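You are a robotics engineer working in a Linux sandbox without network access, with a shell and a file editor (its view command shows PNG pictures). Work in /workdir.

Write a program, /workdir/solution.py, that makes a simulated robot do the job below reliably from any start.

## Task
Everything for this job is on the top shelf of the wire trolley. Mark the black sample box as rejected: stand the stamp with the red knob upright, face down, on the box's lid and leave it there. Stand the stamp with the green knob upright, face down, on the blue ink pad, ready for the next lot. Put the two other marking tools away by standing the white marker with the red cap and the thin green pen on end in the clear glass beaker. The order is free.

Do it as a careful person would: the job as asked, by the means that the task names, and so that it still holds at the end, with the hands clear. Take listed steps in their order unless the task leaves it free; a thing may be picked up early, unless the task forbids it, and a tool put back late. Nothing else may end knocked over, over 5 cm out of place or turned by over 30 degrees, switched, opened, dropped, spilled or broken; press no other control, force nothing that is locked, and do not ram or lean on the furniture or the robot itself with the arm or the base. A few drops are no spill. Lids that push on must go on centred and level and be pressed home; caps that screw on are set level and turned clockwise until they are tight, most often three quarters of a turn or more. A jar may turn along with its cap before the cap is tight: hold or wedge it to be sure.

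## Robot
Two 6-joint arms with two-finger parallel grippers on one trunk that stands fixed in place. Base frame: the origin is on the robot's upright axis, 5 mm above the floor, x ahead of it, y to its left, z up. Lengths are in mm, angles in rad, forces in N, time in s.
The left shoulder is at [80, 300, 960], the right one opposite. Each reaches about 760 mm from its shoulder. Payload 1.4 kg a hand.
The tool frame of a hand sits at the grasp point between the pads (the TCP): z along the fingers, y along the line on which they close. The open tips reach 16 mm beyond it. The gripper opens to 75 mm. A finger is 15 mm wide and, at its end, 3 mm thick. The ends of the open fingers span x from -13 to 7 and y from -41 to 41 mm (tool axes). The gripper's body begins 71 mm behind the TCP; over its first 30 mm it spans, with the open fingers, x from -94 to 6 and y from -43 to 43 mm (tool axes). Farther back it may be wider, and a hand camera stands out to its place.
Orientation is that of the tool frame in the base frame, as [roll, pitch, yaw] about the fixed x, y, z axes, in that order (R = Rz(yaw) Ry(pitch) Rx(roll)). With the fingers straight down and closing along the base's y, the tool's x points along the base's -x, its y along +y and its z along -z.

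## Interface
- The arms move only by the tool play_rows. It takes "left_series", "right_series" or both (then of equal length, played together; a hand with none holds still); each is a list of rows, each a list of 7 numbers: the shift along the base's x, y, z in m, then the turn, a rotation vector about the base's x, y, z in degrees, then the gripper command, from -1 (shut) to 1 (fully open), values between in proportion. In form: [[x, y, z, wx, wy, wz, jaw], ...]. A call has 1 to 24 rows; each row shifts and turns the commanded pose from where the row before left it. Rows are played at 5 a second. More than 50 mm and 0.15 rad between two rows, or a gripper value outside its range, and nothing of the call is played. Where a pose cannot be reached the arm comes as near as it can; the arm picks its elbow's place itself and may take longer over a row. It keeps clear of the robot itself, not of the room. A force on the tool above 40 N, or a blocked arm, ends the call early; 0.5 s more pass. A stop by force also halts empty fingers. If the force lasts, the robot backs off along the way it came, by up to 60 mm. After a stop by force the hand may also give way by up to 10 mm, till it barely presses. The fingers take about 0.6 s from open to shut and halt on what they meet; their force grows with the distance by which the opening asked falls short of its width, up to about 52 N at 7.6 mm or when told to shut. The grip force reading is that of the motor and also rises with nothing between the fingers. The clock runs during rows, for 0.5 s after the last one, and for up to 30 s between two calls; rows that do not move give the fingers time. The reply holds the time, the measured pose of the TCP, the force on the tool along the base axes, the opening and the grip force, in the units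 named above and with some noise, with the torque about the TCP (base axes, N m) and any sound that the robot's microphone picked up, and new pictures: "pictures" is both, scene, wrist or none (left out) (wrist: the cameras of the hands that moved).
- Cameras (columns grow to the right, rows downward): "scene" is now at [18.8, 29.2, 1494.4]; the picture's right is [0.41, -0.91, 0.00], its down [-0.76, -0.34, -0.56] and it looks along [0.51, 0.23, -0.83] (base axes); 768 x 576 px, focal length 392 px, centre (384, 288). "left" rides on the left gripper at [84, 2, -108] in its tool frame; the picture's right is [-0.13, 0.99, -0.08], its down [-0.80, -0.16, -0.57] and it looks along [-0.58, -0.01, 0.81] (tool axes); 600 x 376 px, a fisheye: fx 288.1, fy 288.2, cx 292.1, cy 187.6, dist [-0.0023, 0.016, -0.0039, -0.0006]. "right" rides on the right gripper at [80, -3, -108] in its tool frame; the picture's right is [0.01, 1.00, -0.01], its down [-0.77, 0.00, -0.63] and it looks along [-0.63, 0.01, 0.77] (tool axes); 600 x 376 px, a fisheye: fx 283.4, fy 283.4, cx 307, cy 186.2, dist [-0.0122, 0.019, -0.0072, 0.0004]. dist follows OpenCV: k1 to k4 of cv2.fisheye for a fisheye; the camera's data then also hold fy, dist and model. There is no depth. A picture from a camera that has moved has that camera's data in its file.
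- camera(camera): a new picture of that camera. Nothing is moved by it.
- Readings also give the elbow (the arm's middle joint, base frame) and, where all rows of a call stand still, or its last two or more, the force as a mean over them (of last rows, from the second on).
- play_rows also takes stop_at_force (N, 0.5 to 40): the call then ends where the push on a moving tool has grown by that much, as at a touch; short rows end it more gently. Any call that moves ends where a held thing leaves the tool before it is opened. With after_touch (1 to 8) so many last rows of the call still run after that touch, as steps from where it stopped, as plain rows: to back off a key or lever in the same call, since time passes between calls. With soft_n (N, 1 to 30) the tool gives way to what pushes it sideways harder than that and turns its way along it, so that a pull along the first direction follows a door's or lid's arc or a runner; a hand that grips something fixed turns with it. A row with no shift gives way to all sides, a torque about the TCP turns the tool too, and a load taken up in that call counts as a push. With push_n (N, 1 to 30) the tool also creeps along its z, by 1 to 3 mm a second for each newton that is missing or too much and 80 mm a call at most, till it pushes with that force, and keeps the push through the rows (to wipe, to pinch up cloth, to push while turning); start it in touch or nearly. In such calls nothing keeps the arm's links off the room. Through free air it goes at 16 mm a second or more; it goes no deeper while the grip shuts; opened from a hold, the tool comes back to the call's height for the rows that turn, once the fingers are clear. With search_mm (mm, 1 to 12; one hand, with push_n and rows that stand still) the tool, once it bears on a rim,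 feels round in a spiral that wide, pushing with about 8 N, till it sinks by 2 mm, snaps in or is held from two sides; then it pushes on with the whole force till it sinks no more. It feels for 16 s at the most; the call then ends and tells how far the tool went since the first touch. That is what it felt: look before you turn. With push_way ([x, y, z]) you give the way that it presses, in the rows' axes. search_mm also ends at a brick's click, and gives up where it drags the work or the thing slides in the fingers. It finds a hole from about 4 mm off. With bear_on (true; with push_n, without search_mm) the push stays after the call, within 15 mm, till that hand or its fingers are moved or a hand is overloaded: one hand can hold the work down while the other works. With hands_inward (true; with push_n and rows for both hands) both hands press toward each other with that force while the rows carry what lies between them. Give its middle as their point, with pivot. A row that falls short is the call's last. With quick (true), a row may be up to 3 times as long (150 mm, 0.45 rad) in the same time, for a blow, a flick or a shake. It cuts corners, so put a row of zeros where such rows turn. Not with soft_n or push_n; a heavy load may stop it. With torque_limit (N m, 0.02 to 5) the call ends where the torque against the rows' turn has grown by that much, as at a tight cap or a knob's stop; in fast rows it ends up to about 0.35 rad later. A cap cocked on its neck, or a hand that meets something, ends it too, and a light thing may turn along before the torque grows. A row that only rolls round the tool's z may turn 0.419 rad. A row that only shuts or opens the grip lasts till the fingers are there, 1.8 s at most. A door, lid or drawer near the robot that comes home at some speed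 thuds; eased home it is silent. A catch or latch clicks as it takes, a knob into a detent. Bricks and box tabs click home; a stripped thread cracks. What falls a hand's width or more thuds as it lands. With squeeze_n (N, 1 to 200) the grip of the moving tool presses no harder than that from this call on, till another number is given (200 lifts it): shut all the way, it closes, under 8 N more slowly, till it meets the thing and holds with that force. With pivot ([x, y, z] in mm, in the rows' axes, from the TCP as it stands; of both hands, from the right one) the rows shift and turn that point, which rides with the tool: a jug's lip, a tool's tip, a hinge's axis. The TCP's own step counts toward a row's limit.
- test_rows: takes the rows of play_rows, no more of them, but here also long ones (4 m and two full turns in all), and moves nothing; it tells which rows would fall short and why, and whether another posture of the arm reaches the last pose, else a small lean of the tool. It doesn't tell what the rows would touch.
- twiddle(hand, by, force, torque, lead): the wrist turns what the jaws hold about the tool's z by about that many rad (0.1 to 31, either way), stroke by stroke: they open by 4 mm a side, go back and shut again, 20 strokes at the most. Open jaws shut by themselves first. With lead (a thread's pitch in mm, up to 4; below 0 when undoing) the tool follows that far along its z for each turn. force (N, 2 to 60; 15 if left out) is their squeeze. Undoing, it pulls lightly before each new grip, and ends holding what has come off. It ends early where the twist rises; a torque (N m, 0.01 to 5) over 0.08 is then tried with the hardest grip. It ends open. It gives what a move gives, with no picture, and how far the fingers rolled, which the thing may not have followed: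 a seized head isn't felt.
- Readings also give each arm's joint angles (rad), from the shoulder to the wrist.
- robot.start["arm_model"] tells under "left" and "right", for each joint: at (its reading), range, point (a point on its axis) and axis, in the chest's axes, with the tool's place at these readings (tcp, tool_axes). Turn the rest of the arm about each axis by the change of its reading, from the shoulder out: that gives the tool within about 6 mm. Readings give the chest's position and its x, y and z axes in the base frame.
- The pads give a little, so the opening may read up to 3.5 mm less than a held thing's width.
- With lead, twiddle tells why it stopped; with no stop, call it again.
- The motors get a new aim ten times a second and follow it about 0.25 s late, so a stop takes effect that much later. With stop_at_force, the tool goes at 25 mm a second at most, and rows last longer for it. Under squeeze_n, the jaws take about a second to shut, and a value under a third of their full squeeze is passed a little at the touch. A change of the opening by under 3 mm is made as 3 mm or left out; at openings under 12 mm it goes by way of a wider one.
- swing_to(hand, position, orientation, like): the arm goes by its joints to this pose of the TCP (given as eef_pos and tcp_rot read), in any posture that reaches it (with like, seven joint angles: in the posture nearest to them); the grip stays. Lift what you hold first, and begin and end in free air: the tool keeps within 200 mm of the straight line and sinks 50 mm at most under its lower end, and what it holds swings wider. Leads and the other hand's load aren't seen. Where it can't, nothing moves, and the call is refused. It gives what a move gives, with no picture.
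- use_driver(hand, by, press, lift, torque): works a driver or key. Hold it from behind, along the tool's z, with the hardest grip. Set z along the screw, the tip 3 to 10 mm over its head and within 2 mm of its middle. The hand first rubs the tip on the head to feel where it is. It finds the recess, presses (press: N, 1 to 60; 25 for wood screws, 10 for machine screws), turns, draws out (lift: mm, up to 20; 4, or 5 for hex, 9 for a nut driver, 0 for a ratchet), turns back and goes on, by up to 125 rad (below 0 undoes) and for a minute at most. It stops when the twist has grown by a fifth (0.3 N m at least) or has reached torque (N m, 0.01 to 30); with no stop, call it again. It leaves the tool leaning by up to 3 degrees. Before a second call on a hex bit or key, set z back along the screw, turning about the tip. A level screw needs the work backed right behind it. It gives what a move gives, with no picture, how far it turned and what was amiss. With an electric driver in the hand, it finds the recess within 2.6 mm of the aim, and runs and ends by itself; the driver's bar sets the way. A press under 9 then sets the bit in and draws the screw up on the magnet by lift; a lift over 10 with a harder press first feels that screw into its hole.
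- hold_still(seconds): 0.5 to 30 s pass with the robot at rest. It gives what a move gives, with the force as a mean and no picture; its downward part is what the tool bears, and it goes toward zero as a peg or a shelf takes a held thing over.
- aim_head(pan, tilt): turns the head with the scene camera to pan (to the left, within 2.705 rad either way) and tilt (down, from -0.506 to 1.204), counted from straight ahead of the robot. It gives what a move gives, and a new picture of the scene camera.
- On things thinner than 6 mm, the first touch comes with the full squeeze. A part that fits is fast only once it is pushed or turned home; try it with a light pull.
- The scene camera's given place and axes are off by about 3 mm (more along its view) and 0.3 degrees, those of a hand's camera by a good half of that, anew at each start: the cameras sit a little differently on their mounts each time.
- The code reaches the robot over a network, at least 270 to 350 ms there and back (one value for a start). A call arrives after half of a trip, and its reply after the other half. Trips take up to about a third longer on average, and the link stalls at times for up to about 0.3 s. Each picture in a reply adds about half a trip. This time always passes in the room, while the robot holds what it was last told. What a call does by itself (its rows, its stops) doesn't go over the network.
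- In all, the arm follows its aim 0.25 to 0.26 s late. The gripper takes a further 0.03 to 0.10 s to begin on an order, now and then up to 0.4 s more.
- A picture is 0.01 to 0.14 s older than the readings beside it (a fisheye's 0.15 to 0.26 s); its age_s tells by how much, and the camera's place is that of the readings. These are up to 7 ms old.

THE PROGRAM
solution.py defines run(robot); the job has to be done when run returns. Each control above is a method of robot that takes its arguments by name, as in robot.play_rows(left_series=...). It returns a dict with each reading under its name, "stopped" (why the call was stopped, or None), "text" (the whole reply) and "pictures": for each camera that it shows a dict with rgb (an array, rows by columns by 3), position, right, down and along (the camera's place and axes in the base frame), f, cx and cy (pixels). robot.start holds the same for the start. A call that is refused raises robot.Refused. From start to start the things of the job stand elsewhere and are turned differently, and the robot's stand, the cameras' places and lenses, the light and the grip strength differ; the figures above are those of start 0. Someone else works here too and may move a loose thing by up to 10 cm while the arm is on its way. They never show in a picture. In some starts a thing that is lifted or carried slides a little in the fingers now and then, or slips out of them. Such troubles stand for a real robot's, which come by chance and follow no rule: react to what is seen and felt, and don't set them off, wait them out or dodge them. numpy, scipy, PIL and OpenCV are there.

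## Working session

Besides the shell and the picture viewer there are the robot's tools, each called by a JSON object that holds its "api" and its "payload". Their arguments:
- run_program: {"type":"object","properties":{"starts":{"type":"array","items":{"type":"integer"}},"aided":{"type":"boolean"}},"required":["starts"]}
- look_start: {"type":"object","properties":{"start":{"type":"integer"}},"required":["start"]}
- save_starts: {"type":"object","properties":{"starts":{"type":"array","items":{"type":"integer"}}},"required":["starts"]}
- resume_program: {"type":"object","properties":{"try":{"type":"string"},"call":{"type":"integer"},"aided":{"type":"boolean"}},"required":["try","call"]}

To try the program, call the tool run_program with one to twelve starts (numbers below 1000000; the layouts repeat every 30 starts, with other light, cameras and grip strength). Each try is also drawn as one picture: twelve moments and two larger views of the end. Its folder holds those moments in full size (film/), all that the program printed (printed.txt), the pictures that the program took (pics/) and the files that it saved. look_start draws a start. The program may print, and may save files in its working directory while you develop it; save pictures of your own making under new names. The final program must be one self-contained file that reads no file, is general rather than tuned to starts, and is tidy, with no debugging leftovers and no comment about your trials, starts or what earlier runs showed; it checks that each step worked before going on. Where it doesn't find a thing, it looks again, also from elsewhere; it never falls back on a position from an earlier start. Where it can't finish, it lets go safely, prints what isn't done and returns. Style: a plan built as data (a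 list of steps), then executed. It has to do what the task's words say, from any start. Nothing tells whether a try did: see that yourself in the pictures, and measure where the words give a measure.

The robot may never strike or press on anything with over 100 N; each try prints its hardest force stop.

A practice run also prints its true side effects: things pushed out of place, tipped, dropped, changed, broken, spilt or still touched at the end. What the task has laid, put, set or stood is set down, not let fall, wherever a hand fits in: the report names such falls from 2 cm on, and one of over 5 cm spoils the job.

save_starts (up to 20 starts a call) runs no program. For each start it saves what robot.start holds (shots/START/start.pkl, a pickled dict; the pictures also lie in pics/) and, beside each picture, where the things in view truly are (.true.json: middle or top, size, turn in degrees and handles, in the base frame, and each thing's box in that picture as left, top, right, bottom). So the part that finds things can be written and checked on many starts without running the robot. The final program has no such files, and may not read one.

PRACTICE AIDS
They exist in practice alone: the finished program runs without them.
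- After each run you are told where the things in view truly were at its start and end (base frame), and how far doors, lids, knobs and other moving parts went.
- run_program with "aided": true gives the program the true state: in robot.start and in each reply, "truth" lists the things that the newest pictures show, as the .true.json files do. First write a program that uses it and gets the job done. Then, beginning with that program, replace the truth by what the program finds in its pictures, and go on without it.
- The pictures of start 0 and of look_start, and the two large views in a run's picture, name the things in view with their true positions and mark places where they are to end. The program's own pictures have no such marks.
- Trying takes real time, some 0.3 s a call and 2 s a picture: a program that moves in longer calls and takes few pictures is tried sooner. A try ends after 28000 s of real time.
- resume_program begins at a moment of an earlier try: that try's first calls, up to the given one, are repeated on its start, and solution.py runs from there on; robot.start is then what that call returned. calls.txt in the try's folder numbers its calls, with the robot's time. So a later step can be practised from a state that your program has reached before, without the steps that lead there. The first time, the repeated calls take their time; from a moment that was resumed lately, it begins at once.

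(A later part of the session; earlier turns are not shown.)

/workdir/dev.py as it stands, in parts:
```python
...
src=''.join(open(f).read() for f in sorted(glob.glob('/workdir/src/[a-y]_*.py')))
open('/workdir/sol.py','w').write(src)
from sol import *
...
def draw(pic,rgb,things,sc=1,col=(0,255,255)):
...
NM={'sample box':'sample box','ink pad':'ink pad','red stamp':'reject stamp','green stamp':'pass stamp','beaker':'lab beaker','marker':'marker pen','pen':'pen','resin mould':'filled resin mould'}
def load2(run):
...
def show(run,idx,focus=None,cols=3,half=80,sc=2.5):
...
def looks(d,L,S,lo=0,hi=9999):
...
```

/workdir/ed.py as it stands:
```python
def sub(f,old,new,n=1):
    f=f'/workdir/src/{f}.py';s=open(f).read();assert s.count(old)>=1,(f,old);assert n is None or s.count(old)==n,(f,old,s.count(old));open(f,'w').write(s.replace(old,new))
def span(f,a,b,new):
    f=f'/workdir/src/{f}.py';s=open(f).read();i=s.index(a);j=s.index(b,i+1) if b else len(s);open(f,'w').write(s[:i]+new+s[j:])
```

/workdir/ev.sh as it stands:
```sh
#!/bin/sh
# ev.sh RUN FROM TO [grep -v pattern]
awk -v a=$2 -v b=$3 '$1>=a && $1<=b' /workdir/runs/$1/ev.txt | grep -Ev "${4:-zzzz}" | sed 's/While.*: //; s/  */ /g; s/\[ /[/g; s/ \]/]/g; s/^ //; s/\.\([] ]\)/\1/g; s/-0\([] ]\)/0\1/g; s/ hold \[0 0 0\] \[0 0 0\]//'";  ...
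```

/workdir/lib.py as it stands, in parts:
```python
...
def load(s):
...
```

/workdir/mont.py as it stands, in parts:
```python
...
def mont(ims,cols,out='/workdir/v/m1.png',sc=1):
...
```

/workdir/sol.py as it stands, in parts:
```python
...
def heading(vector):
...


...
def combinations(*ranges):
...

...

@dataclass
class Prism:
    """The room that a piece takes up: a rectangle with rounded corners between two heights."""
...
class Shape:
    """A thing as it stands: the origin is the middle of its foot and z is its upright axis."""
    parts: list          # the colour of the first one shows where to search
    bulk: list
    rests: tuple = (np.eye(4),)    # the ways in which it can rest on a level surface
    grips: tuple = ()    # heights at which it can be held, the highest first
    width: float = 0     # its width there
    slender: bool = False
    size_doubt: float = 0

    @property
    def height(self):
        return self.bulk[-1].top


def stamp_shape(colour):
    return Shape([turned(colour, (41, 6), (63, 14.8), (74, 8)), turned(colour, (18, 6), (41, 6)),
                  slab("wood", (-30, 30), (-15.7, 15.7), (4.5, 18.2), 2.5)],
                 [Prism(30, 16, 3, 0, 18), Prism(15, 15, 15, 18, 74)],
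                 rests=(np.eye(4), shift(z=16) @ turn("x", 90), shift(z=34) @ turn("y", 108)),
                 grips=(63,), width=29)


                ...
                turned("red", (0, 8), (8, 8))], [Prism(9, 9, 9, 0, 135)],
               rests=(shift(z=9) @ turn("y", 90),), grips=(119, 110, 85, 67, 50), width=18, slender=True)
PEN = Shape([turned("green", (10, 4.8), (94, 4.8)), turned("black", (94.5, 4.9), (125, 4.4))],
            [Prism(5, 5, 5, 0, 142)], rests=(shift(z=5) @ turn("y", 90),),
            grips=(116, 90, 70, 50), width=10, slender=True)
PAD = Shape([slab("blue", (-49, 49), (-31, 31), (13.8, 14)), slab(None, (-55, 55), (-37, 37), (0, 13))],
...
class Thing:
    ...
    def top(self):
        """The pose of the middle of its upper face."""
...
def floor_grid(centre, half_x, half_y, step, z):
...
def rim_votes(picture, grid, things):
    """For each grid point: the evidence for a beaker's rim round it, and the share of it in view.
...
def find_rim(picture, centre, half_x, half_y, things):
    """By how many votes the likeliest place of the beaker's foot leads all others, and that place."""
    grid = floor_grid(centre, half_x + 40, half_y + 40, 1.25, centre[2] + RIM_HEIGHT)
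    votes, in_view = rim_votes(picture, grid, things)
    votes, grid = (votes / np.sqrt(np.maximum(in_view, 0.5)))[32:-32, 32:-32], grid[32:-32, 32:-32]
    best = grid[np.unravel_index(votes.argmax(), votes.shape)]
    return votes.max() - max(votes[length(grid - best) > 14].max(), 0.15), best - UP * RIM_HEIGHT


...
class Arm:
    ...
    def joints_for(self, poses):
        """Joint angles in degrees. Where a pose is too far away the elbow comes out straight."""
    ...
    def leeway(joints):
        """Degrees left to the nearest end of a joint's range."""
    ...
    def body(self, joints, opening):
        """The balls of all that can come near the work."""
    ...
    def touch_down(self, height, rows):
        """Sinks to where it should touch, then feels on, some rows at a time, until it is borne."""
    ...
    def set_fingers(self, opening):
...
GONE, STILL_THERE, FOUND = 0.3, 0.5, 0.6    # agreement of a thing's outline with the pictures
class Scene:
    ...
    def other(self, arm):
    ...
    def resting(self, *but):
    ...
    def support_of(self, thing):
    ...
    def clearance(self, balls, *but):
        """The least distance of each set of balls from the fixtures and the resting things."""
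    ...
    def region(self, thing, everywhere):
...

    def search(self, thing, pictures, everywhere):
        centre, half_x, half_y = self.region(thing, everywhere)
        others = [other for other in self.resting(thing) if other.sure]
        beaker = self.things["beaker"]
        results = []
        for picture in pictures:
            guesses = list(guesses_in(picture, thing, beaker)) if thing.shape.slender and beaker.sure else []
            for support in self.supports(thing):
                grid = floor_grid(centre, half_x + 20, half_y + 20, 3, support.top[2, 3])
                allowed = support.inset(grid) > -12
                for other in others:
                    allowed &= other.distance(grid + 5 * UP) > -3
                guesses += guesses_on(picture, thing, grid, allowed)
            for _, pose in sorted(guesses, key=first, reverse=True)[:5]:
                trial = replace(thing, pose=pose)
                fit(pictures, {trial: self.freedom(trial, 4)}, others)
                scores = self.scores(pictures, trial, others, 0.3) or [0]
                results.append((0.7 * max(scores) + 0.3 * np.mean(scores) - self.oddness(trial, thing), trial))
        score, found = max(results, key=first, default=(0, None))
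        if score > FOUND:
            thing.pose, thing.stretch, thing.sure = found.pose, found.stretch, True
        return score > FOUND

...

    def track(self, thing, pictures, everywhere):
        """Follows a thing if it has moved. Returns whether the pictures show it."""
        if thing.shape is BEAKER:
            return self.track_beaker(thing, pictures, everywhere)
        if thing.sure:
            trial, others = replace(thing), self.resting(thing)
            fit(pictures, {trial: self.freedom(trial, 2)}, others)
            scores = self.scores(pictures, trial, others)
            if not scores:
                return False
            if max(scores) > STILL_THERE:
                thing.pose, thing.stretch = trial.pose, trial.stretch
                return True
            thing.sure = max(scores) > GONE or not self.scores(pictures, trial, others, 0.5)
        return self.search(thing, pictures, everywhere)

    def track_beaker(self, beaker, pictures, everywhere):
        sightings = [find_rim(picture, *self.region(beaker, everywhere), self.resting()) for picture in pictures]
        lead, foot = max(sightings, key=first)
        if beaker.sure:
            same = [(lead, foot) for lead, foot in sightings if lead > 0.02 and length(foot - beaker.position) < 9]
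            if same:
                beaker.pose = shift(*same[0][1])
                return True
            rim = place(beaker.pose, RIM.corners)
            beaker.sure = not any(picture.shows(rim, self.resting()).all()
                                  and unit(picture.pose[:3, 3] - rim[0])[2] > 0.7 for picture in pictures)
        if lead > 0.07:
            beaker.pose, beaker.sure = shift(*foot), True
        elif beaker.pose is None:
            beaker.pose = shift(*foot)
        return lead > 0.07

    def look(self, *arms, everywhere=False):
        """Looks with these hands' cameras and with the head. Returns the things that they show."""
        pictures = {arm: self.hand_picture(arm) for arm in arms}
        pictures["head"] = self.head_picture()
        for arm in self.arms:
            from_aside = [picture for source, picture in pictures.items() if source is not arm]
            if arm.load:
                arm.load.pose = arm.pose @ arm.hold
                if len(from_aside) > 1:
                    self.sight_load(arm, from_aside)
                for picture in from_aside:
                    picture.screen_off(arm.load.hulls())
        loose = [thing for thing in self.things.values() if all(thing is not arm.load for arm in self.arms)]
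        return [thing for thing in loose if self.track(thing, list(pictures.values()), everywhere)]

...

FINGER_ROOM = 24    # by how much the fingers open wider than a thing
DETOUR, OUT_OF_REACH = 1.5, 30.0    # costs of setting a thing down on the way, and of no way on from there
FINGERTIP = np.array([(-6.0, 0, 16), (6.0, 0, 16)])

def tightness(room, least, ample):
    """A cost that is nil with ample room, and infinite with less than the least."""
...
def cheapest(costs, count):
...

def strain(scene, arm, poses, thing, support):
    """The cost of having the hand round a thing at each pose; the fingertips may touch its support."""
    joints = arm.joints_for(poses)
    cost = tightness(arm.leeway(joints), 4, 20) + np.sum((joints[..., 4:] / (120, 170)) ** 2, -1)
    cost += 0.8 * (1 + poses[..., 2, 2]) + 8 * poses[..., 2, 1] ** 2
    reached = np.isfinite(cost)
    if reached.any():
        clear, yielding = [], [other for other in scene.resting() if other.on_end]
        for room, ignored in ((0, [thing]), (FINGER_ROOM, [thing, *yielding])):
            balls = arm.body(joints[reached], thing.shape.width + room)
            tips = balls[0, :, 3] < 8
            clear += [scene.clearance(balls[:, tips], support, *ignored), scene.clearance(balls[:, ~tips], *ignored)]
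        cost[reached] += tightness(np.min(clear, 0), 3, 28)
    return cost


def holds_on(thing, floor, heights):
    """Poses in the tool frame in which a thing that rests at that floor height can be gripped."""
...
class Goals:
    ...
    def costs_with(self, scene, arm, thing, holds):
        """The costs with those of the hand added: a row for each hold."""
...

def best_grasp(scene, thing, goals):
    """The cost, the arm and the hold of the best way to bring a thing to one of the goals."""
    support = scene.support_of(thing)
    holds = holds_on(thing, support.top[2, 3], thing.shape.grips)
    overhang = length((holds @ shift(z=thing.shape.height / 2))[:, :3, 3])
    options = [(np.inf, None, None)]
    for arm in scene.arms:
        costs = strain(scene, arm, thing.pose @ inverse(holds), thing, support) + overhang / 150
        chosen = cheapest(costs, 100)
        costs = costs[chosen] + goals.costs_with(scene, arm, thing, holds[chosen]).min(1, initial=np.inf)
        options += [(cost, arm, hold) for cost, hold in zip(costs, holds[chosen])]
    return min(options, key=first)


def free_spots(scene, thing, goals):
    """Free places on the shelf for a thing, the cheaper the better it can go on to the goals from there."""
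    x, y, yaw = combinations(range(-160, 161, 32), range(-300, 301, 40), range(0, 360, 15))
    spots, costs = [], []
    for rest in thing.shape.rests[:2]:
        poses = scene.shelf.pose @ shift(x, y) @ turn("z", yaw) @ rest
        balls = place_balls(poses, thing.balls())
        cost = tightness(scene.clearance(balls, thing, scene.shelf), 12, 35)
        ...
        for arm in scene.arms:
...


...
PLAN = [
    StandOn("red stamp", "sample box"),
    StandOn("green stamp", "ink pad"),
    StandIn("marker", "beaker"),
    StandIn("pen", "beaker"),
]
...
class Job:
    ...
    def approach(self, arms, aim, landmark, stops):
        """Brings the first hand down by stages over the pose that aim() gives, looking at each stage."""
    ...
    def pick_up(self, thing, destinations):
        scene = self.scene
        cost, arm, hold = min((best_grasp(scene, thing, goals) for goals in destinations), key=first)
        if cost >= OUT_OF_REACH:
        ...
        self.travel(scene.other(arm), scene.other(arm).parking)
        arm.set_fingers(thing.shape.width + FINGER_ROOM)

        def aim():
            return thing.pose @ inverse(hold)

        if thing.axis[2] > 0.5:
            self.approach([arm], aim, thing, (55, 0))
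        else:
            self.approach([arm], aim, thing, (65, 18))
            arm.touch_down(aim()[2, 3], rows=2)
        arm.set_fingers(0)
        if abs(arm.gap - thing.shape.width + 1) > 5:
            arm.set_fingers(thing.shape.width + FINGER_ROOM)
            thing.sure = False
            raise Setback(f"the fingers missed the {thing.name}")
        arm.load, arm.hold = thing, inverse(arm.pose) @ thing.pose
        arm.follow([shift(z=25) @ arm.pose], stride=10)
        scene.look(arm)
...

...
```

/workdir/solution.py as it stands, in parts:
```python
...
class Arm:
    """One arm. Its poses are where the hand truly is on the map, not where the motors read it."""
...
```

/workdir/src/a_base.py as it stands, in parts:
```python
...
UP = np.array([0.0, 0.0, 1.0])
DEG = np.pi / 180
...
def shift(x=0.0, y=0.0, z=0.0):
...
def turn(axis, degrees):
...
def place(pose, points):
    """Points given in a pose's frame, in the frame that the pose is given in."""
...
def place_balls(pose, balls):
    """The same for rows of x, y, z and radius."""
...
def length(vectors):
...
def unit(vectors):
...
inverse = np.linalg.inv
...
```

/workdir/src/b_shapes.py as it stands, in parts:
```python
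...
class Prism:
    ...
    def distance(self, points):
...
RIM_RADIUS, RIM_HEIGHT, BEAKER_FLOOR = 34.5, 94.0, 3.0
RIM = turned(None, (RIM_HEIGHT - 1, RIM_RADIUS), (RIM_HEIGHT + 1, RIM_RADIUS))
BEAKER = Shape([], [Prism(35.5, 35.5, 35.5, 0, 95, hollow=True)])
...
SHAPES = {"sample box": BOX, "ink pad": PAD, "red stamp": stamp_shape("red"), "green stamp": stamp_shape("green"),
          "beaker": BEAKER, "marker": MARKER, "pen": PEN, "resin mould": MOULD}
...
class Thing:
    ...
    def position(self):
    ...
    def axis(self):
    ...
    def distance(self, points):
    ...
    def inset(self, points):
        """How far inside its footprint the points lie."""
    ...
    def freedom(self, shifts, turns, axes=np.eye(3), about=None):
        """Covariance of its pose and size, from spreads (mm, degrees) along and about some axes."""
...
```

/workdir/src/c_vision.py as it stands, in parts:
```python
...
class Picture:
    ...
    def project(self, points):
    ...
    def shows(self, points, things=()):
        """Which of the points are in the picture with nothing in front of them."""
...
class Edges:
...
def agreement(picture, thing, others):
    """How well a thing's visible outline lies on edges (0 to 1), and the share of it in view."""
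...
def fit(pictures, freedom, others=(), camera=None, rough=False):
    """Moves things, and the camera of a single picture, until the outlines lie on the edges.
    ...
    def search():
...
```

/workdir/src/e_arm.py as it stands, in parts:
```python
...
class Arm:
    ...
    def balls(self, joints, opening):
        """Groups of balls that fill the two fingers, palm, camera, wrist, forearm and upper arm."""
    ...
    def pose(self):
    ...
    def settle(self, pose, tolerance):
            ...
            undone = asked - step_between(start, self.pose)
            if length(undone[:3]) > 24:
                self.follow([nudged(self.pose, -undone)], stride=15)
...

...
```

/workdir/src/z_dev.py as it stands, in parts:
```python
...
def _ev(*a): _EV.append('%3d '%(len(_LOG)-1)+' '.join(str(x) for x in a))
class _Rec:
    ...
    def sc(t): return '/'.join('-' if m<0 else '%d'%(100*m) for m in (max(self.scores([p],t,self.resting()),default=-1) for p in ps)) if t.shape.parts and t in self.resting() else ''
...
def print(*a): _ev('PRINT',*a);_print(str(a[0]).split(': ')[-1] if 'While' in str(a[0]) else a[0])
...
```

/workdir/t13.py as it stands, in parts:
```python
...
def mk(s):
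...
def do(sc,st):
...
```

View /workdir/runs/010_start9/film.png

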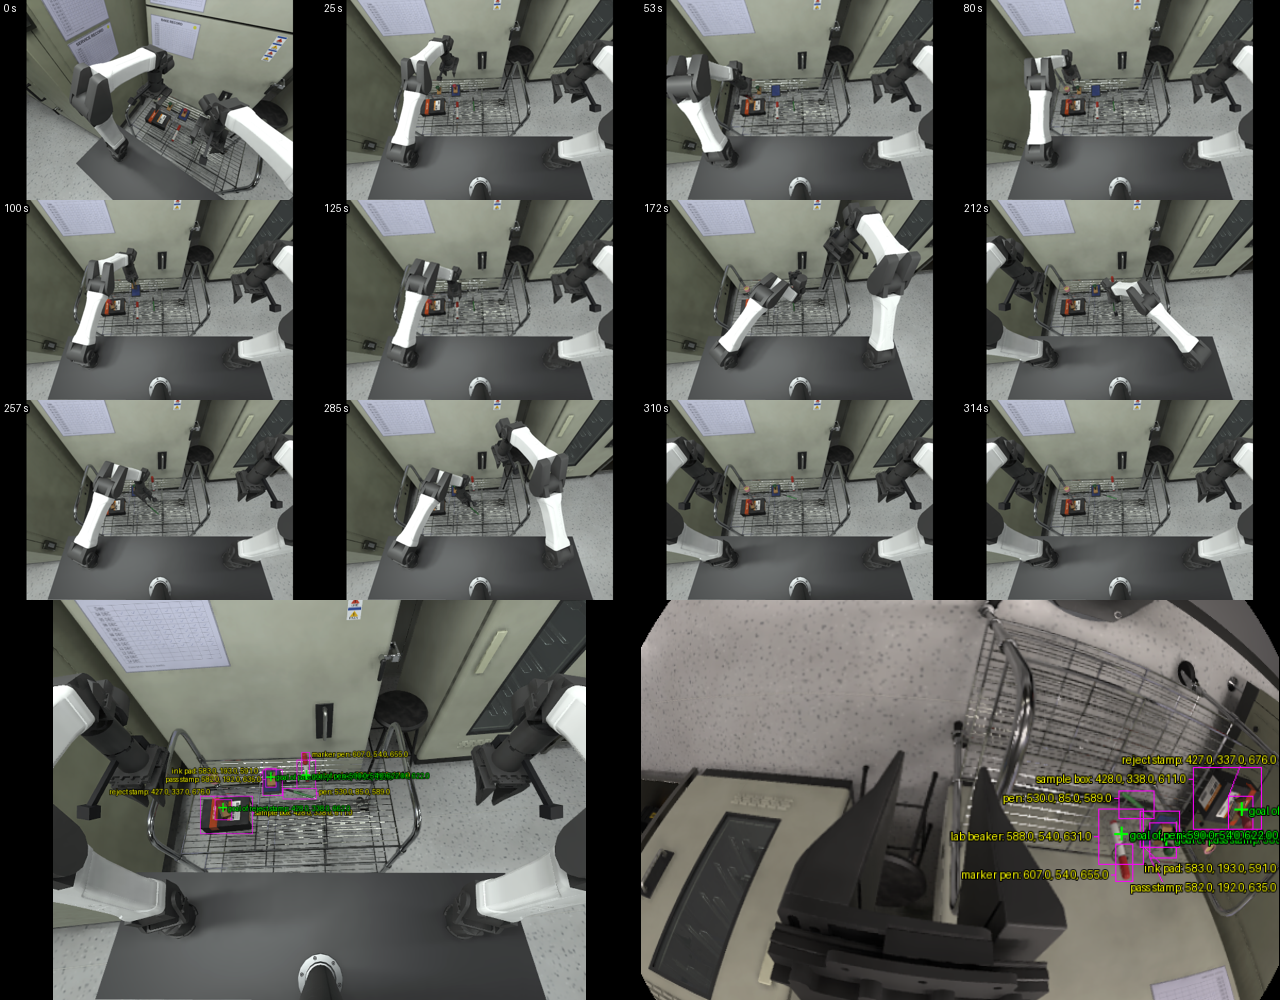

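```bash
cd /workdir && cat > around.sh <<'EOF'
#!/bin/sh
# around.sh RUN [before] [after] [filter]
./ev.sh $1 0 9999 "${4:-zzzz}" | grep -B${2:-4} -A${3:-0} "PRINT"
EOF
chmod +x around.sh; for r in 3 19 2 5; do echo == $r; ./around.sh 010_start$r 5 0; done
```

```text
== 3
84 travel r [560 -218 898] y40 t20
85 fix l [0 0.1 0.2] [0 0.1 0]
86 fix r [4.3 -5.4 -2.5] [-3.3 3.5 2.3]
87 sight [0.6 -0.7 5] [0 0 0]
87 look sam+85/-/86 ink+-/79/- red+-/-/60 gre+-/63/- bea+ mar pen+91/78/94 res+94/46/- rim [-1@118, 11@2, 19@0]
87 PRINT the green stamp is no longer where it was.
--
116 travel l [290 370 970] y0 t0
117 fingers r 34 34.0
118 travel r [418 -33 663] y-1 t15
119 fix r [3.2 -10.1 -3.4] [-0.4 0.3 -0.2]
120 look sam+71/88 ink+88/90 red+38/64 gre+60/67 bea mar+76/- pen+92/- res+94/56 rim [0@79, 0@103]
120 PRINT the green stamp is no longer where it was.
== 19
43 fix r [-1.5 1.7 2.7] [0 0.3 0.2]
44 look sam+84/87 ink.-/- red+-/81 gre+71/72 bea mar+-/91 pen+-/94 res+88/91 rim [-14@163, 0@130]
45 settle 1 [0.3 0.4 0.2] [0 -0.3 0]
48 fix r [0 -0.9 0.3] [0.4 -0.2 0.2]
49 look sam+-/86 ink.-/- red+-/83 gre+52/- bea mar+-/90 pen.-/- res+88/87 rim [-14@151, 1@3]
53 PRINT something holds the hand back.
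== 2
115 travel l [290 370 970] y0 t0
116 fingers r 34 34.1
117 travel r [429 -106 671] y4 t15
118 fix r [2 -3.1 1.7] [-1.4 1.1 0.1]
119 look sam+-/84 ink+90/96 red+-/65 gre+49/66 bea+ mar+63/- pen+91/91 res+95/80 rim [0@160, 7@88]
119 PRINT the beaker is no longer where it was.
--
154 PICK_UP 
155 fingers r 34 33.9
156 travel r [442 -163 671] y-28 t-15
157 fix r [2.2 3.6 0.2] [0.1 -0.2 1.3]
158 look sam+-/84 ink+91/96 red+-/71 gre+56/60 bea+ mar+-/77 pen+74/47 res+-/79 rim [9@88, 11@85]
158 PRINT the beaker is no longer where it was.
== 5
182 fix r [1.3 -1.8 -4.7] [-0.3 0.8 -0.8]
183 fix l [-0.6 0.1 -0.5] [-0.1 -0.1 0]
184 sight [1.9 -2.6 0.5] [0 0 0]
184 look sam+-/86/89 ink+-/89/96 red+-/78/77 gre+-/64/77 bea mar+72/71/- pen res+-/93/- rim [0@3, 0@3, 0@92]
186 settle 2 [1.4 0.6 0] [-0.1 -0.2 -0.1]
186 PRINT the beaker is out of sight.
```

```bash
cd /workdir && cat >> dev.py <<'EOF'
def jumps(run,lim=10):
    "where the map and the truth part"
    d,L,S=load2(run);T={};last={}
    for s in S:
        for j in range(max(0,s[0]-3),s[0]+1): T.update({t['name']:t for t in L[j][2].get('truth') or []})
        if s[1]=='scene':
            for n,v in s[4].items():
                if v[0] is None: continue
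                m=Thing(n,SHAPES[n],*v).middle
                e=length((m-T[NM[n]]['centre'])[:2]) if NM[n] in T else -1
                if n in last and (length(m-last[n][0])>lim and not SHAPES[n].grips or (e>lim)!=(last[n][1]>lim)): print(run,s[0],n,m.round(),'axis',v[0][:3,2].round(1),'err %.0f'%e,v[2])
                last[n]=m,e
EOF
python3 -c "
from dev import *
for r in (3,2): jumps(f'010_start{r}',14)
show('010_start2',[118,119,157,158],'beaker',4,70,2)
"; ./ev.sh 010_start19 36 60 'look'
```

```text
010_start3 87 green stamp [555. 122. 618.] axis [-0. -0.  1.] err 23 True
010_start3 120 green stamp [555. 101. 632.] axis [ 0. -0.  1.] err 3 True
010_start2 94 resin mould [658. 185. 602.] axis [0. 0. 1.] err 117 True
010_start2 102 resin mould [638. 128. 602.] axis [ 0. -0.  1.] err 152 True
010_start2 114 resin mould [570. 270. 602.] axis [0. 0. 1.] err 6 True
010_start2 119 beaker [515. -29. 636.] axis [0. 0. 1.] err 88 True
010_start2 158 beaker [ 555. -104.  636.] axis [0. 0. 1.] err 3 True
37 fingers r 53 53.4
39 fix r [0.6 0.3 -1.5] [0 0.1 -0.1]
40 CARRY_OUT stand the green stamp on the ink pad
40 PICK_UP 
41 fingers r 53 53.4
42 travel r [643 49 693] y36 t64
43 fix r [-1.5 1.7 2.7] [0 0.3 0.2]
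45 settle 1 [0.3 0.4 0.2] [0 -0.3 0]
48 fix r [0 -0.9 0.3] [0.4 -0.2 0.2]
53 PRINT something holds the hand back.
53 PICK_UP 
54 fingers r 53 53.4
55 travel r [644 49 693] y36 t64
56 fix r [-0.2 -0.2 0.5] [-0.2 -0.1 0.2]
58 settle 1 [1.2 1.5 -0.4] [0.1 -0.3 0.2]
60 fix r [0.6 0.2 0.6] [0.3 -0.1 0]
```

View /workdir/v/m1.png

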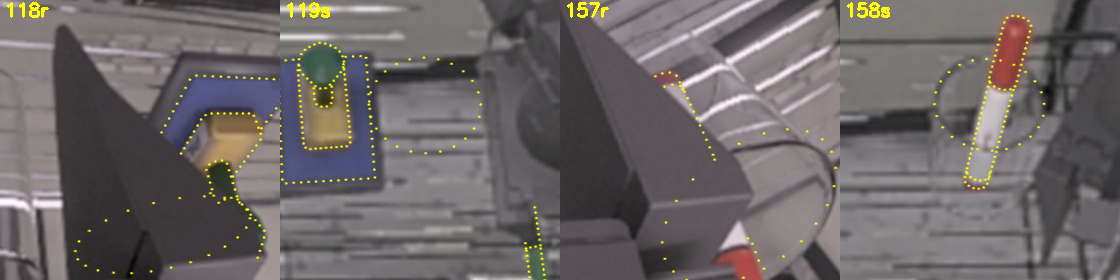

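```bash
cd /workdir && cat >> dev.py <<'EOF'
def calls(run,lo,hi):
    d,L,S=load2(run)
    for i in range(lo,hi+1):
        n,k,r=L[i]
        for h in('left','right'):
            if h+'_series' in k:
                s=np.array(k[h+'_series']).sum(0);print(i,h[0],len(k[h+'_series']),'P' if 'push_n' in k else '',(s[:3]*1000).round(1),s[3:6].round(1),'->',r[h+'_eef_pos'],'F',np.round(r[h+'_force']),(np.array(r[h+'_joint angles'])/DEG).round(1),r[h+'_finger_gap'],r['stopped'] or '')
EOF
cat > t16.py <<'EOF'
from dev import *
R=[]
for run in sys.argv[1:]:
    d,L,S=load2(run);T={};j=0
    for i,ps,rgbs,th in looks(d,L,S):
        for j in range(j,i+1): T.update({t['name']:t for t in L[j][2].get('truth') or []})
        if 'beaker' not in th: continue
        c=np.array(T['lab beaker']['centre']);c[2]=th['beaker'].position[2]
        for p in ps:
            grid=floor_grid(c,160,160,1.25,c[2]+RIM_HEIGHT);v,iv=rim_votes(p,grid,list(th.values()))
            v=(v/np.sqrt(np.maximum(iv,.5)))[32:-32,32:-32];iv=iv[32:-32,32:-32];D=length((grid-c)[32:-32,32:-32,:2])
            k=np.argmax(np.where(D>16,v,-1))
            R.append((run,i,p.fisheye is None,v[D<10].max(),iv[D<3].mean(),v.ravel()[k],iv.ravel()[k],unit(p.pose[:3,3]-c-94*UP)[2],length(p.pose[:3,3]-c-94*UP)))
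pickle.dump(R,open('rim%s.pkl'%sys.argv[1],'wb'))
EOF
python3 -c "
from dev import *
calls('010_start19',45,53);calls('010_start19',58,66)"
(python3 t16.py 010_start2 010_start3 010_start4 &  python3 t16.py 010_start5 010_start9 010_start19; wait)
cat > t17.py <<'EOF'
import pickle,glob,numpy as np
R=sum([pickle.load(open(f,'rb')) for f in glob.glob('rim0*.pkl')],[])
A=np.array([r[2:] for r in R],float)
for h in(1,0):
    B=A[A[:,0]==h];print('head' if h else 'hand',len(B),'false pct',np.percentile(B[:,3],[50,90,97,99,100]).round(2))
    for lo,hi in((.4,.6),(.6,.8),(.8,1.1)):
      for e0,e1 in((-1,.45),(.45,.7),(.7,1)):
        C=B[(B[:,2]>lo)&(B[:,2]<hi)&(B[:,5]>e0)&(B[:,5]<e1)]
        if len(C): print('  view',lo,'elev',e0,len(C),'true',np.percentile(C[:,1],[0,10,50,90]).round(2),'lead',np.percentile(C[:,1]-C[:,3],[0,10,50]).round(2))
EOF
python3 t17.py
```

```text
45 r 1  [  3.9  -3.3 -12.6] [-0.  -0.5  0.7] -> [644.3, 43.7, 691.9] F [-5. -2.  3.] [ 28.7  83.5   0.   58.3 -26.2  81.6  -3.6] 53.4 
46 r 17 P [0. 0. 0.] [0. 0. 0.] -> [646.9, 44.9, 642.3] F [-6. -2.  5.] [ 28.6  94.9   0.   46.6 -26.6  81.6  -3.6] 53.4 
47 r 2 P [0. 0. 0.] [0. 0. 0.] -> [647.8, 45.2, 637.9] F [-7. -3.  4.] [ 28.6  96.2   0.   45.  -26.5  81.6  -3.6] 53.4 
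50 r 1  [-3.  -1.  -1.5] [-0.8  1.4 -2.6] -> [645.7, 40.6, 632.0] F [ 5.  1. -2.] [ 28.9  96.1   0.   45.7 -25.7  84.2  -2.8] 53.4 
51 r 1  [-0.9  3.4  4.8] [ 0.2  0.3 -0.2] -> [639.5, 41.8, 626.7] F [ 4.  2. -3.] [ 29.3  95.9   0.   46.4 -24.9  84.4  -2.1] 53.4 
52 r 1  [ 5.3  2.2 10.1] [ 0.4 -1.1  0. ] -> [640.8, 42.6, 630.0] F [ 8.  4. -6.] [ 29.3  95.5   0.   46.4 -24.7  84.4  -2.2] 53.4 
53 r 2  [ -8.3  -7.1 -21.8] [-1.1  1.8  0.3] -> [640.5, 41.0, 627.6] F [-10.  -6.   6.] [ 29.2  95.7   0.   46.4 -24.6  84.4  -2.2] 53.4 
58 r 1  [3.3 1.7 0. ] [ 0.8 -0.5  0.8] -> [646.3, 45.9, 691.8] F [-11.  -4.   6.] [ 28.8  84.1   0.   56.7 -25.1  81.8  -3.4] 53.4 
59 r 17 P [0. 0. 0.] [0. 0. 0.] -> [647.3, 46.2, 639.7] F [-11.  -6.   8.] [ 28.8  95.7   0.   44.8 -24.9  81.9  -3.4] 53.4 
62 r 1  [-2.5 -1.7 -3.1] [-0.5  0.5 -0.9] -> [646.6, 45.2, 638.7] F [ 6.  3. -3.] [ 28.8  95.6   0.   45.1 -24.9  82.2  -3.3] 53.4 
63 r 1  [-1.7 -1.  -1.8] [-0.3  0.4 -0.6] -> [644.0, 42.9, 633.8] F [ 4.  2. -1.] [ 28.9  95.6   0.   46.  -25.2  82.9  -3. ] 53.4 
64 r 3  [0. 0. 0.] [0. 0. 0.] -> [643.1, 43.0, 633.3] F [ 2.  1. -1.] [ 28.9  95.6   0.   46.  -25.1  82.8  -2.9] 29.0 
65 r 3  [ 0.  0. 25.] [0. 0. 0.] -> [634.0, 38.4, 637.9] F [ 8.  4. -8.] [ 29.   91.4   0.   52.6 -25.8  83.   -2.9] 29.0 
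head 238 false pct [0.27 0.31 0.33 0.35 0.36]
  view 0.4 elev 0.7 13 true [0.23 0.28 0.31 0.46] lead [-0.06 -0.    0.03]
  view 0.6 elev 0.7 16 true [0.26 0.35 0.43 0.54] lead [0.   0.07 0.18]
  view 0.8 elev 0.7 107 true [0.32 0.38 0.47 0.6 ] lead [0.06 0.1  0.16]
hand 282 false pct [0.16 0.2  0.22 0.25 0.26]
  view 0.4 elev -1 30 true [0.02 0.07 0.15 0.25] lead [-0.11 -0.08 -0.  ]
  view 0.4 elev 0.45 8 true [0.23 0.23 0.32 0.34] lead [0.05 0.06 0.11]
  view 0.4 elev 0.7 3 true [0.27 0.28 0.32 0.37] lead [0.13 0.14 0.17]
  view 0.6 elev -1 29 true [0.05 0.06 0.11 0.23] lead [-0.14 -0.09 -0.03]
  view 0.6 elev 0.45 12 true [0.18 0.19 0.3  0.42] lead [0.01 0.03 0.12]
  view 0.6 elev 0.7 9 true [0.22 0.26 0.4  0.47] lead [0.04 0.1  0.19]
  view 0.8 elev -1 56 true [0.05 0.06 0.13 0.23] lead [-0.13 -0.09 -0.02]
  view 0.8 elev 0.45 16 true [0.15 0.18 0.34 0.49] lead [-0.02  0.    0.14]
  view 0.8 elev 0.7 20 true [0.19 0.26 0.32 0.48] lead [0.04 0.06 0.15]
```

```bash
cd /workdir && cat > t18.py <<'EOF'
from dev import *
# lowest agreements of correctly mapped things
name=sys.argv[1];R=[]
for run in sys.argv[2:]:
    d,L,S=load2(run);r=[]
    for i,ps,rgbs,th in looks(d,L,S):
        if name not in th: continue
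        for p,rgb in zip(ps,rgbs):
            s,sh=agreement(p,th[name],list(th.values()))
            if sh>.3: r.append((s,run[-2:],i,p,rgb,th))
    r.sort(key=first);print(run,np.percentile([x[0] for x in r],[0,10,50]).round(2));R+=r[:1]
ims=[]
for s,run,i,p,rgb,th in R:
    k=2.5*(2 if p.fisheye is None else 1);u=(p.project(th[name].middle)*k).astype(int).clip(0);r=100
    cols=[q.colour for q in th[name].shape.parts]
    for src in (rgb,(255*np.dstack([p.maps[cols[-1]],p.maps[cols[0]],0*p.maps['red']])).astype('uint8')):
        im=draw(p,src,[th[name]],k);im=np.pad(im,((r,2*r),(r,2*r),(0,0)))[u[1]:u[1]+2*r,u[0]:u[0]+2*r].copy();cv2.putText(im,f'{run} {i} {s:.2f}',(4,16),0,.5,(0,255,255),1);ims.append(im)
mont(ims[::2]+ims[1::2],len(R))
EOF
python3 t18.py 'green stamp' 010_start2 010_start3 010_start4 010_start5 010_start9 010_start19
```

```text
010_start2 [0.33 0.5  0.68]
010_start3 [0.37 0.48 0.66]
010_start4 [0.55 0.67 0.73]
010_start5 [0.57 0.59 0.7 ]
010_start9 [0.21 0.56 0.74]
010_start19 [0.04 0.52 0.68]
```

View /workdir/v/m1.png

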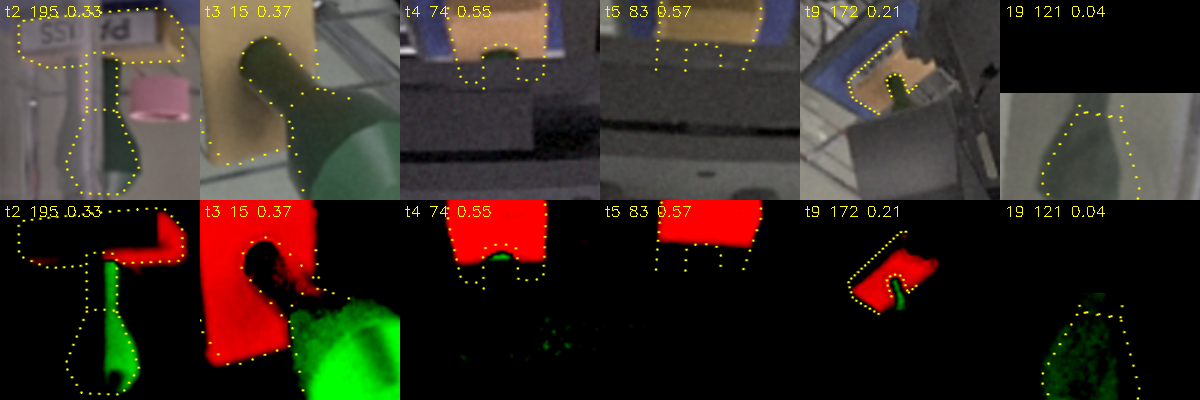

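```bash
cd /workdir && cat t13.py; python3 -c "
from dev import *
calls('010_start9',166,173)"
```

```text
from dev import *
import lib,time
class R: pass
def mk(s):
    d,T=lib.load(s);R.start=d;sc=Scene(R);th=true_things(T)
    p=th['ink pad'];Rm,o=lib.tframe(T);F=make_pose(Rm,o)
    for n,t in sc.things.items():
        if NM[n] in th: t.pose=th[NM[n]].pose;t.stretch=th[NM[n]].stretch
        else: t.pose=F@{'resin mould':shift(34,228),'pen':shift(-200,-132)@PEN.rests[0],'marker':shift(-238,-9)@MARKER.rests[0],'green stamp':shift(8,130)}[n]
        t.sure=True
    sol.find_shelf=lambda *a:F@shift(-85,-75)@turn('z',-3.5)
    R.aim_head=lambda **k:0;sc.head_picture=lambda:0;sc.find_trolley()
    return sc
def desc(P): return '%d/%d'%(heading(-P[:3,0]+P[:3,2]*.5),np.arctan2(-P[2,0],-P[2,2])/DEG)
def do(sc,st):
    t=sc.things[st.thing];o='';cs=[]
    for k in range(3):
        g=st.goals(sc);D=(g,free_spots(sc,t,g));c,a,h=min((best_grasp(sc,t,x) for x in D),key=first);cs.append(c)
        if c>=30: return o+' FAIL',99
        c2,x,P=min([(c,x,P) for x in D for c,P in zip(x.costs_with(sc,a,t,h[None])[0],x.poses)],key=first)
        o+=' %.1f%s'%(c,a.side[0])+(' %s>%s'%(desc(t.pose@inverse(h)),desc(P@inverse(h))) if x is g else '');t.pose=P
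        if x is g: break
    if t.on_end: t.pose=g.landmark.pose@turn('z',heading(P[:3,2]))@[shift(-24,0,5)@turn('y',28),shift(0,0,5)@turn('y',15),shift(0,0,3)][np.random.randint(3)]
    return o,cs[-1]
if __name__=='__main__':
  for s in map(int,sys.argv[1:]):
    sc=mk(s);t0=time.time();print(s,' |'.join(do(sc,st)[0] for st in PLAN),'%.0fs'%(time.time()-t0))
166 l 3  [ 0.  0. 25.] [-0. -0.  0.] -> [444.1, 78.5, 609.7] F [ 2. -1. -4.] [22.2 76.2  0.  72.6 30.9 83.2 67.9] 8.5 
169 r 12  [255.5 246.9 -76.4] [  3.1 -19.1  19.6] -> [548.9, -118.1, 910.2] F [8. 2. 3.] [19.8 55.8  0.  38.  67.6 88.6  1.4] 33.8 
173 l 24  [123.6 -44.6 286.5] [  2.3 -84.3 -51. ] -> [531.7, 49.3, 766.9] F [-1. -0. -0.] [23.6 49.   0.  92.8  0.8 84.4 34. ] 0.0 stopped in row 15 (left hand): the held thing left the tool; the commanded pose is now the measured one
```

```bash
cd /workdir && cat > e2.py <<'EOF'
from ed import *
sub('e_arm','''            if length(undone[:3]) > 24:''','''            if length(np.minimum(undone[:3], (np.inf, np.inf, 0))) > 24:''')
sub('d_find','''    return votes.max() - max(votes[length(grid - best) > 14].max(), 0.15), best - UP * RIM_HEIGHT''',
'''    clutter = max(votes[length(grid - best) > 14].max(), 0.25 if picture.fisheye is None else 0.15)
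    return votes.max() - clutter, best - UP * RIM_HEIGHT''')
span('f_scene','    def track(self','    def look(self','''    def track(self, thing, pictures, everywhere):
        """Follows a thing if it has moved. Returns whether the pictures show it."""
        if thing.shape is BEAKER:
            return self.track_beaker(thing, pictures, everywhere)
        needed = FOUND
        if thing.sure:
            trial, others = replace(thing), self.resting(thing)
            fit(pictures, {trial: self.freedom(trial, 2)}, others)
            scores = self.scores(pictures, trial, others)
            if not scores:
                return False
            if max(scores) > STILL_THERE:
                thing.pose, thing.stretch = trial.pose, trial.stretch
                return True
            thing.sure = max(scores) > GONE or not self.scores(pictures, trial, others, 0.5)
            needed += 0.12 * thing.sure
        score, found = self.search(thing, pictures, everywhere)
        if score > needed:
            thing.pose, thing.stretch, thing.sure = found.pose, found.stretch, True
        return score > needed

    def track_beaker(self, beaker, pictures, everywhere):
        sightings = [find_rim(picture, *self.region(beaker, everywhere), self.resting()) for picture in pictures]
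        if beaker.sure:
            same = [(lead, foot) for lead, foot in sightings if length(foot - beaker.position) < 9]
            if same:
                beaker.pose = shift(*next((foot for lead, foot in same if lead > 0.02), beaker.position))
                return True
            rim = place(beaker.pose, RIM.corners)
            beaker.sure = not any(picture.shows(rim, self.resting()).all()
                                  and unit(picture.pose[:3, 3] - rim[0])[2] > 0.7 for picture in pictures)
        lead, foot = max(sightings, key=first)
        found = lead > (0.12 if beaker.sure else 0.07)
        if found or beaker.pose is None:
            beaker.pose, beaker.sure = shift(*foot), found
        return found

''')
span('f_scene','''        score, found = max(results, key=first, default=(0, None))''','    def track(self','''        return max(results, key=first, default=(0, None))

    def oddness(self, trial, thing):
        """How much more a picture has to show to have a tool fallen over, or reaching into something else."""
        if not thing.shape.grips or trial.on_end:
            return 0
        core = place(trial.pose, trial.balls()[:, :3])
        crossing = any(other.distance(core).min() < 2 for other in self.resting(thing) if other.sure)
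        stood = not thing.shape.slender if thing.pose is None else thing.axis[2] > 0.5
        return 0.12 * (stood and trial.axis[2] < 0.5) + 0.2 * crossing

''')
sub('f_scene','''    def search(self, thing, pictures, everywhere):
''','''    def search(self, thing, pictures, everywhere):
        """The score of the likeliest pose of a thing, and a copy of the thing in that pose."""
''')
EOF
python3 e2.py; cat > t19.py <<'EOF'
from t13 import *
s=int(sys.argv[1]);name=sys.argv[2];sc=mk(s);np.random.seed(0);rng=np.random.default_rng(1)
st=[x for x in PLAN if x.thing==name][0]
for x in PLAN[:PLAN.index(st)]: do(sc,x)
t=sc.things[name];b=sc.things[st.target];res=[]
while len(res)<150:
    r=rng.integers(len(t.shape.rests))
    t.pose=shift(*b.position)@shift(*rng.normal(0,60,2))@turn('z',rng.uniform(0,360))@t.shape.rests[r]@shift(z=-t.shape.height/2*t.shape.slender)
    B=place_balls(t.pose,t.balls())
    if sc.clearance(B,t,sc.shelf)<0 or sc.shelf.inset(B[:,:3]).min()<5: continue
    H=holds_on(t,sc.shelf.position[2],t.shape.grips)
    res.append((min(strain(sc,a,t.pose@inverse(H),t,sc.shelf).min() for a in sc.arms),sc.clearance(B,t,sc.shelf),(t.middle-b.position)[0],r))
R=np.array(res);bad=np.isinf(R[:,0]);print(s,name,b.position.round(),'fail',bad.mean().round(2),'near side',bad[R[:,2]<10].mean().round(2),'clear of failed',np.percentile(R[bad,1],[10,50,90]).round() if bad.any() else '',np.bincount(R[bad,3].astype(int)))
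EOF
for s in 9 0 19; do python3 t19.py $s pen & python3 t19.py $s 'red stamp'; wait; done
```

```text
9 red stamp [428. 338. 584.] fail 0.43 near side 0.32 clear of failed [ 1.  4. 14.] [ 0 23 42]
9 pen [589.  54. 584.] fail 0.49 near side 0.28 clear of failed [ 2.  9. 31.] [74]
0 red stamp [431. 305. 580.] fail 0.47 near side 0.38 clear of failed [ 1.  5. 16.] [ 0 21 49]
19 red stamp [501.  88. 577.] fail 0.53 near side 0.4 clear of failed [ 1.  5. 16.] [ 2 24 54]
19 pen [ 617. -218.  577.] fail 0.48 near side 0.27 clear of failed [ 2.  9. 22.] [72]Traceback (most recent call last):
  File "/workdir/t19.py", line 1, in <module>
    from t13 import *
  File "/workdir/t13.py", line 1, in <module>
    from dev import *
  File "/workdir/dev.py", line 8, in <module>
    SH={'reject stamp':stamp_shape('red'),'pass stamp':stamp_shape('green'),'marker pen':MARKER,'pen':PEN,'ink pad':PAD,'sample box':BOX,'lab beaker':BEAKER,'filled resin mould':MOULD}
                       ^^^^^^^^^^^
NameError: name 'stamp_shape' is not defined
```

```bash
cd /workdir && sed -i "s|^open('/workdir/sol.py','w').write(src)|if open('/workdir/sol.py').read()!=src: open('/workdir/sol.tmp%d'%os.getpid(),'w').write(src);os.replace('/workdir/sol.tmp%d'%os.getpid(),'/workdir/sol.py')|" dev.py && cat > e3.py <<'EOF'
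from ed import *
sub('g_plan','''FINGER_ROOM = 24    # by how much the fingers open wider than a thing''','''FINGER_ROOM, LEAST_ROOM = 24, 12    # by how much the fingers open wider than a thing''')
span('g_plan','def strain(','@dataclass\nclass Goals','''def crowding(scene, arm, joints, thing, support, room):
    """The cost of how near the hand, opened round a thing, comes to others.

    The fingertips may touch the thing's support, and opening fingers may push aside what stands in the beaker.
    """
    ignored = [thing, *(other for other in scene.resting() if other.on_end and room)]
    balls = arm.body(joints, thing.shape.width + room)
    fine = balls[0, :, 3] < 8
    tips, bulk = scene.clearance(balls[:, fine], support, *ignored), scene.clearance(balls[:, ~fine], *ignored)
    return tightness(np.minimum(tips, bulk), -4, 28) + tightness(tips, 0, 8) + 2 * tightness(bulk, -4, 8)


def strain(scene, arm, poses, thing, support):
    """The cost of having the hand round a thing at each pose."""
    joints = arm.joints_for(poses)
    cost = tightness(arm.leeway(joints), 4, 20) + np.sum((joints[..., 4:] / (120, 170)) ** 2, -1)
    cost += 0.8 * (1 + poses[..., 2, 2]) + 8 * poses[..., 2, 1] ** 2
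    reached = np.isfinite(cost)
    if reached.any():
        shut, ajar, wide = (crowding(scene, arm, joints[reached], thing, support, room)
                            for room in (0, LEAST_ROOM, FINGER_ROOM))
        cost[reached] += np.maximum(shut, np.minimum(wide, ajar + 2))
    return cost


def opening_for(scene, arm, pose, thing):
    """How far to open the fingers round a thing: wide, unless something is in their way."""
    ajar, wide = (crowding(scene, arm, arm.joints_for(pose[None]), thing, scene.support_of(thing), room)
                  for room in (LEAST_ROOM, FINGER_ROOM))
    return thing.shape.width + (FINGER_ROOM if wide < ajar + 2 else LEAST_ROOM)


def holds_on(thing, floor, heights, askew=(0,)):
    """Poses in the tool frame in which a thing that rests at that floor height can be gripped."""
    if thing.axis[2] > 0.5:
        height, yaw, cant, tilt = combinations(heights, range(-120, 121, 12), (-12, 0, 12), range(0, 65, 4))
    else:
        yaws = heading(thing.axis) + np.add.outer([0, 180], 16 * np.array(askew)).ravel()
        height, yaw, cant, tilt = combinations(heights, yaws, thing.shape.cant * np.array(askew), range(-45, 46, 5))
    points = thing.position + height[:, None] * thing.axis
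    hands = shift(*points.T) @ turn("z", yaw) @ turn("x", cant) @ turn("y", 180 - tilt) @ shift(3, 0, -2)
    hands = shift(z=(floor - place(hands, FINGERTIPS)[..., 2].min(1)).clip(0)) @ hands
    return inverse(hands) @ thing.pose


''')
sub('g_plan','FINGERTIP = np.array([(-6.0, 0, 16), (6.0, 0, 16)])','FINGERTIPS = combinations((-6, 6), (-10, 10), [16]).T')
span('g_plan','def best_grasp','def free_spots','''def best_grasp(scene, thing, destinations):
    """The cost, the arm and the hold of the best way to bring a thing to one of some sets of goals."""
    support = scene.support_of(thing)
    holds = holds_on(thing, support.top[2, 3], thing.shape.grips, askew=range(-2, 3))
    insecurity = length((holds @ shift(z=thing.shape.height / 2))[:, :3, 3]) / 150
    if thing.axis[2] <= 0.5:
        upward = np.abs((thing.pose @ inverse(holds))[:, 2])
        insecurity += 5 * np.abs(holds[:, 1, 2]) + 8 * upward[:, 1] + 8 * (upward[:, 0] - 0.5).clip(0)
    options = [(np.inf, None, None)]
    for arm in scene.arms:
        costs = strain(scene, arm, thing.pose @ inverse(holds), thing, support) + insecurity
        chosen = cheapest(costs, 100)
        for goals in destinations:
            onward = goals.costs_with(scene, arm, thing, holds[chosen]).min(1, initial=np.inf)
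            options += [(cost, arm, hold) for cost, hold in zip(costs[chosen] + onward, holds[chosen])]
    return min(options, key=first)


''')
sub('b_shapes','''    slender: bool = False
''','''    cant: float = 0      # half of the angle by which a hand may lean sideways to take it where it lies
    slender: bool = False
''')
sub('b_shapes','grips=(63,), width=29)','grips=(63,), width=29, cant=15)')
sub('b_shapes','''grips=(119, 110, 85, 67, 50), width=18, slender=True)''','''
               grips=(119, 110, 85, 67, 50, 30, 12), width=18, cant=12, slender=True)''')
sub('b_shapes','turn("y", 90),), \n','turn("y", 90),),\n')
sub('b_shapes','grips=(116, 90, 70, 50), width=10, slender=True)','grips=(116, 90, 70, 50, 32, 16), width=10, cant=8, slender=True)')
sub('h_job','min((best_grasp(scene, thing, goals) for goals in destinations), key=first)','best_grasp(scene, thing, destinations)')
span('h_job','''        arm.set_fingers(thing.shape.width + FINGER_ROOM)

        def aim''','        arm.set_fingers(0)','''
        def aim():
            return thing.pose @ inverse(hold)

        opening = opening_for(scene, arm, aim(), thing)
        arm.set_fingers(opening)
        if thing.axis[2] > 0.5:
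            self.approach([arm], aim, thing, (55, 0))
        else:
            self.approach([arm], aim, thing, (65, 18))
            arm.touch_down(aim()[2, 3], rows=2)
            if abs(aim()[2, 1]) > 0.1:
                arm.set_fingers(thing.shape.width + 5)
                arm.touch_down(aim()[2, 3], rows=2)
''')
sub('h_job','''            arm.set_fingers(thing.shape.width + FINGER_ROOM)
            thing.sure''','''            arm.set_fingers(opening)
            thing.sure''')
sub('h_job','arm.set_fingers(thing.shape.width + FINGER_ROOM)','arm.set_fingers(opening_for(self.scene, arm, arm.pose, thing))')
EOF
python3 e3.py; sed -i 's/min((best_grasp(sc,t,x) for x in D),key=first)/best_grasp(sc,t,D)/' t13.py; python3 -c "import dev"; for s in 9 0 19; do python3 t19.py $s pen & python3 t19.py $s 'red stamp'; wait; done; python3 t13.py 9 19 & python3 t13.py 2 3; wait
```

```text
9 red stamp [428. 338. 584.] fail 0.32 near side 0.23 clear of failed [ 1.  4. 13.] [ 0 17 31]
9 pen [589.  54. 584.] fail 0.29 near side 0.09 clear of failed [ 2.  7. 25.] [44]
0 red stamp [431. 305. 580.] fail 0.38 near side 0.29 clear of failed [ 1.  4. 13.] [ 0 20 37]
0 pen [551.   1. 580.] fail 0.23 near side 0.05 clear of failed [ 2.  6. 17.] [34]
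19 red stamp [501.  88. 577.] fail 0.47 near side 0.29 clear of failed [ 1.  5. 13.] [ 1 24 45]
19 pen [ 617. -218.  577.] fail 0.27 near side 0.08 clear of failed [ 2.  7. 21.] [41]
9  0.2l -11/16>8/16 | 0.7l -36/16>-36/16 | 1.7l 6/5>16/85 | 4.6r 2.9l 47/-14>6/65 19s
19  0.5r 24/36>44/36 | 2.4r 36/64>36/64 | 2.0r -3/9>56/85 | 7.0r 5.2r -36/-4>22/75 14s
2  0.3l -23/24>-13/24 | 0.7l -36/24>-36/24 | 1.5l 4/5>-36/85 | 7.0r 5.3r 45/-4>39/75 20s
3  0.2l -24/16>-4/16 | 0.7l -36/16>-36/16 | 1.7l 0/5>10/85 | 5.0l 3.2r -33/-15>19/65 22s
```

```bash
cd /workdir && sed -i 's/t.shape.grips)$/t.shape.grips,range(-2,3))/' t19.py; for s in 9 0 19; do python3 t19.py $s pen & python3 t19.py $s 'red stamp'; wait; done;  python3 t19.py 0 marker & python3 t19.py 0 'green stamp'; wait
```

```text
9 red stamp [428. 338. 584.] fail 0.12 near side 0.11 clear of failed [1. 3. 9.] [ 0  1 17]
9 pen [589.  54. 584.] fail 0.07 near side 0.0 clear of failed [ 2.  4. 14.] [11]
0 red stamp [431. 305. 580.] fail 0.16 near side 0.14 clear of failed [2. 4. 9.] [ 0  5 19]
0 pen [551.   1. 580.] fail 0.02 near side 0.0 clear of failed [ 5.  5. 10.] [3]
19 red stamp [501.  88. 577.] fail 0.27 near side 0.16 clear of failed [ 1.  4. 13.] [ 1 13 27]
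19 pen [ 617. -218.  577.] fail 0.1 near side 0.0 clear of failed [ 2.  4. 14.] [15]
0 green stamp [565. 140. 580.] fail 0.02 near side 0.01 clear of failed [ 2.  5. 19.] [0 3]
0 marker [551.   1. 580.] fail 0.03 near side 0.0 clear of failed [1. 4. 6.] [5]
```

```bash
cd /workdir && cat > src/z_drop.txt <<'EOF'

# DEV ONLY: let things fall on purpose to practise the recovery
_play=Arm.play;_DR={}
def _pl(self,steps,**o):
    if 'rng' not in _DR: _DR['rng']=np.random.default_rng(int(abs(self.robot.start['pictures']['scene']['rgb'].sum())))
    g=_DR['rng']
    if self.load and len(steps)>4 and not o and self.load.name not in _DR:
        _DR[self.load.name]=1
        if g.random()<0.75:
            k=g.integers(2,len(steps)+1);_play(self,steps[:k]);self.opening=self.gap+12;_play(self,[np.zeros(6)]*3)
            _ev('PRINT DROP',self.load.name,self.pose[:3,3].round());self.opening=0;_play(self,[np.zeros(6)]*6)
            return _play(self,steps[k:])
    return _play(self,steps,**o)
Arm.play=_pl
EOF
cat > build.sh <<'EOF'
#!/bin/sh
# build.sh [dev [drop]]
cd /workdir; cat src/[a-y]_*.py > solution.py; [ "$1" = dev ] && cat src/z_dev.py >> solution.py; [ "$2" = drop ] && cat src/z_drop.txt >> solution.py; python3 -c "import solution" && wc -l solution.py
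EOF
./build.sh dev drop
```

```text
1472 solution.py
```

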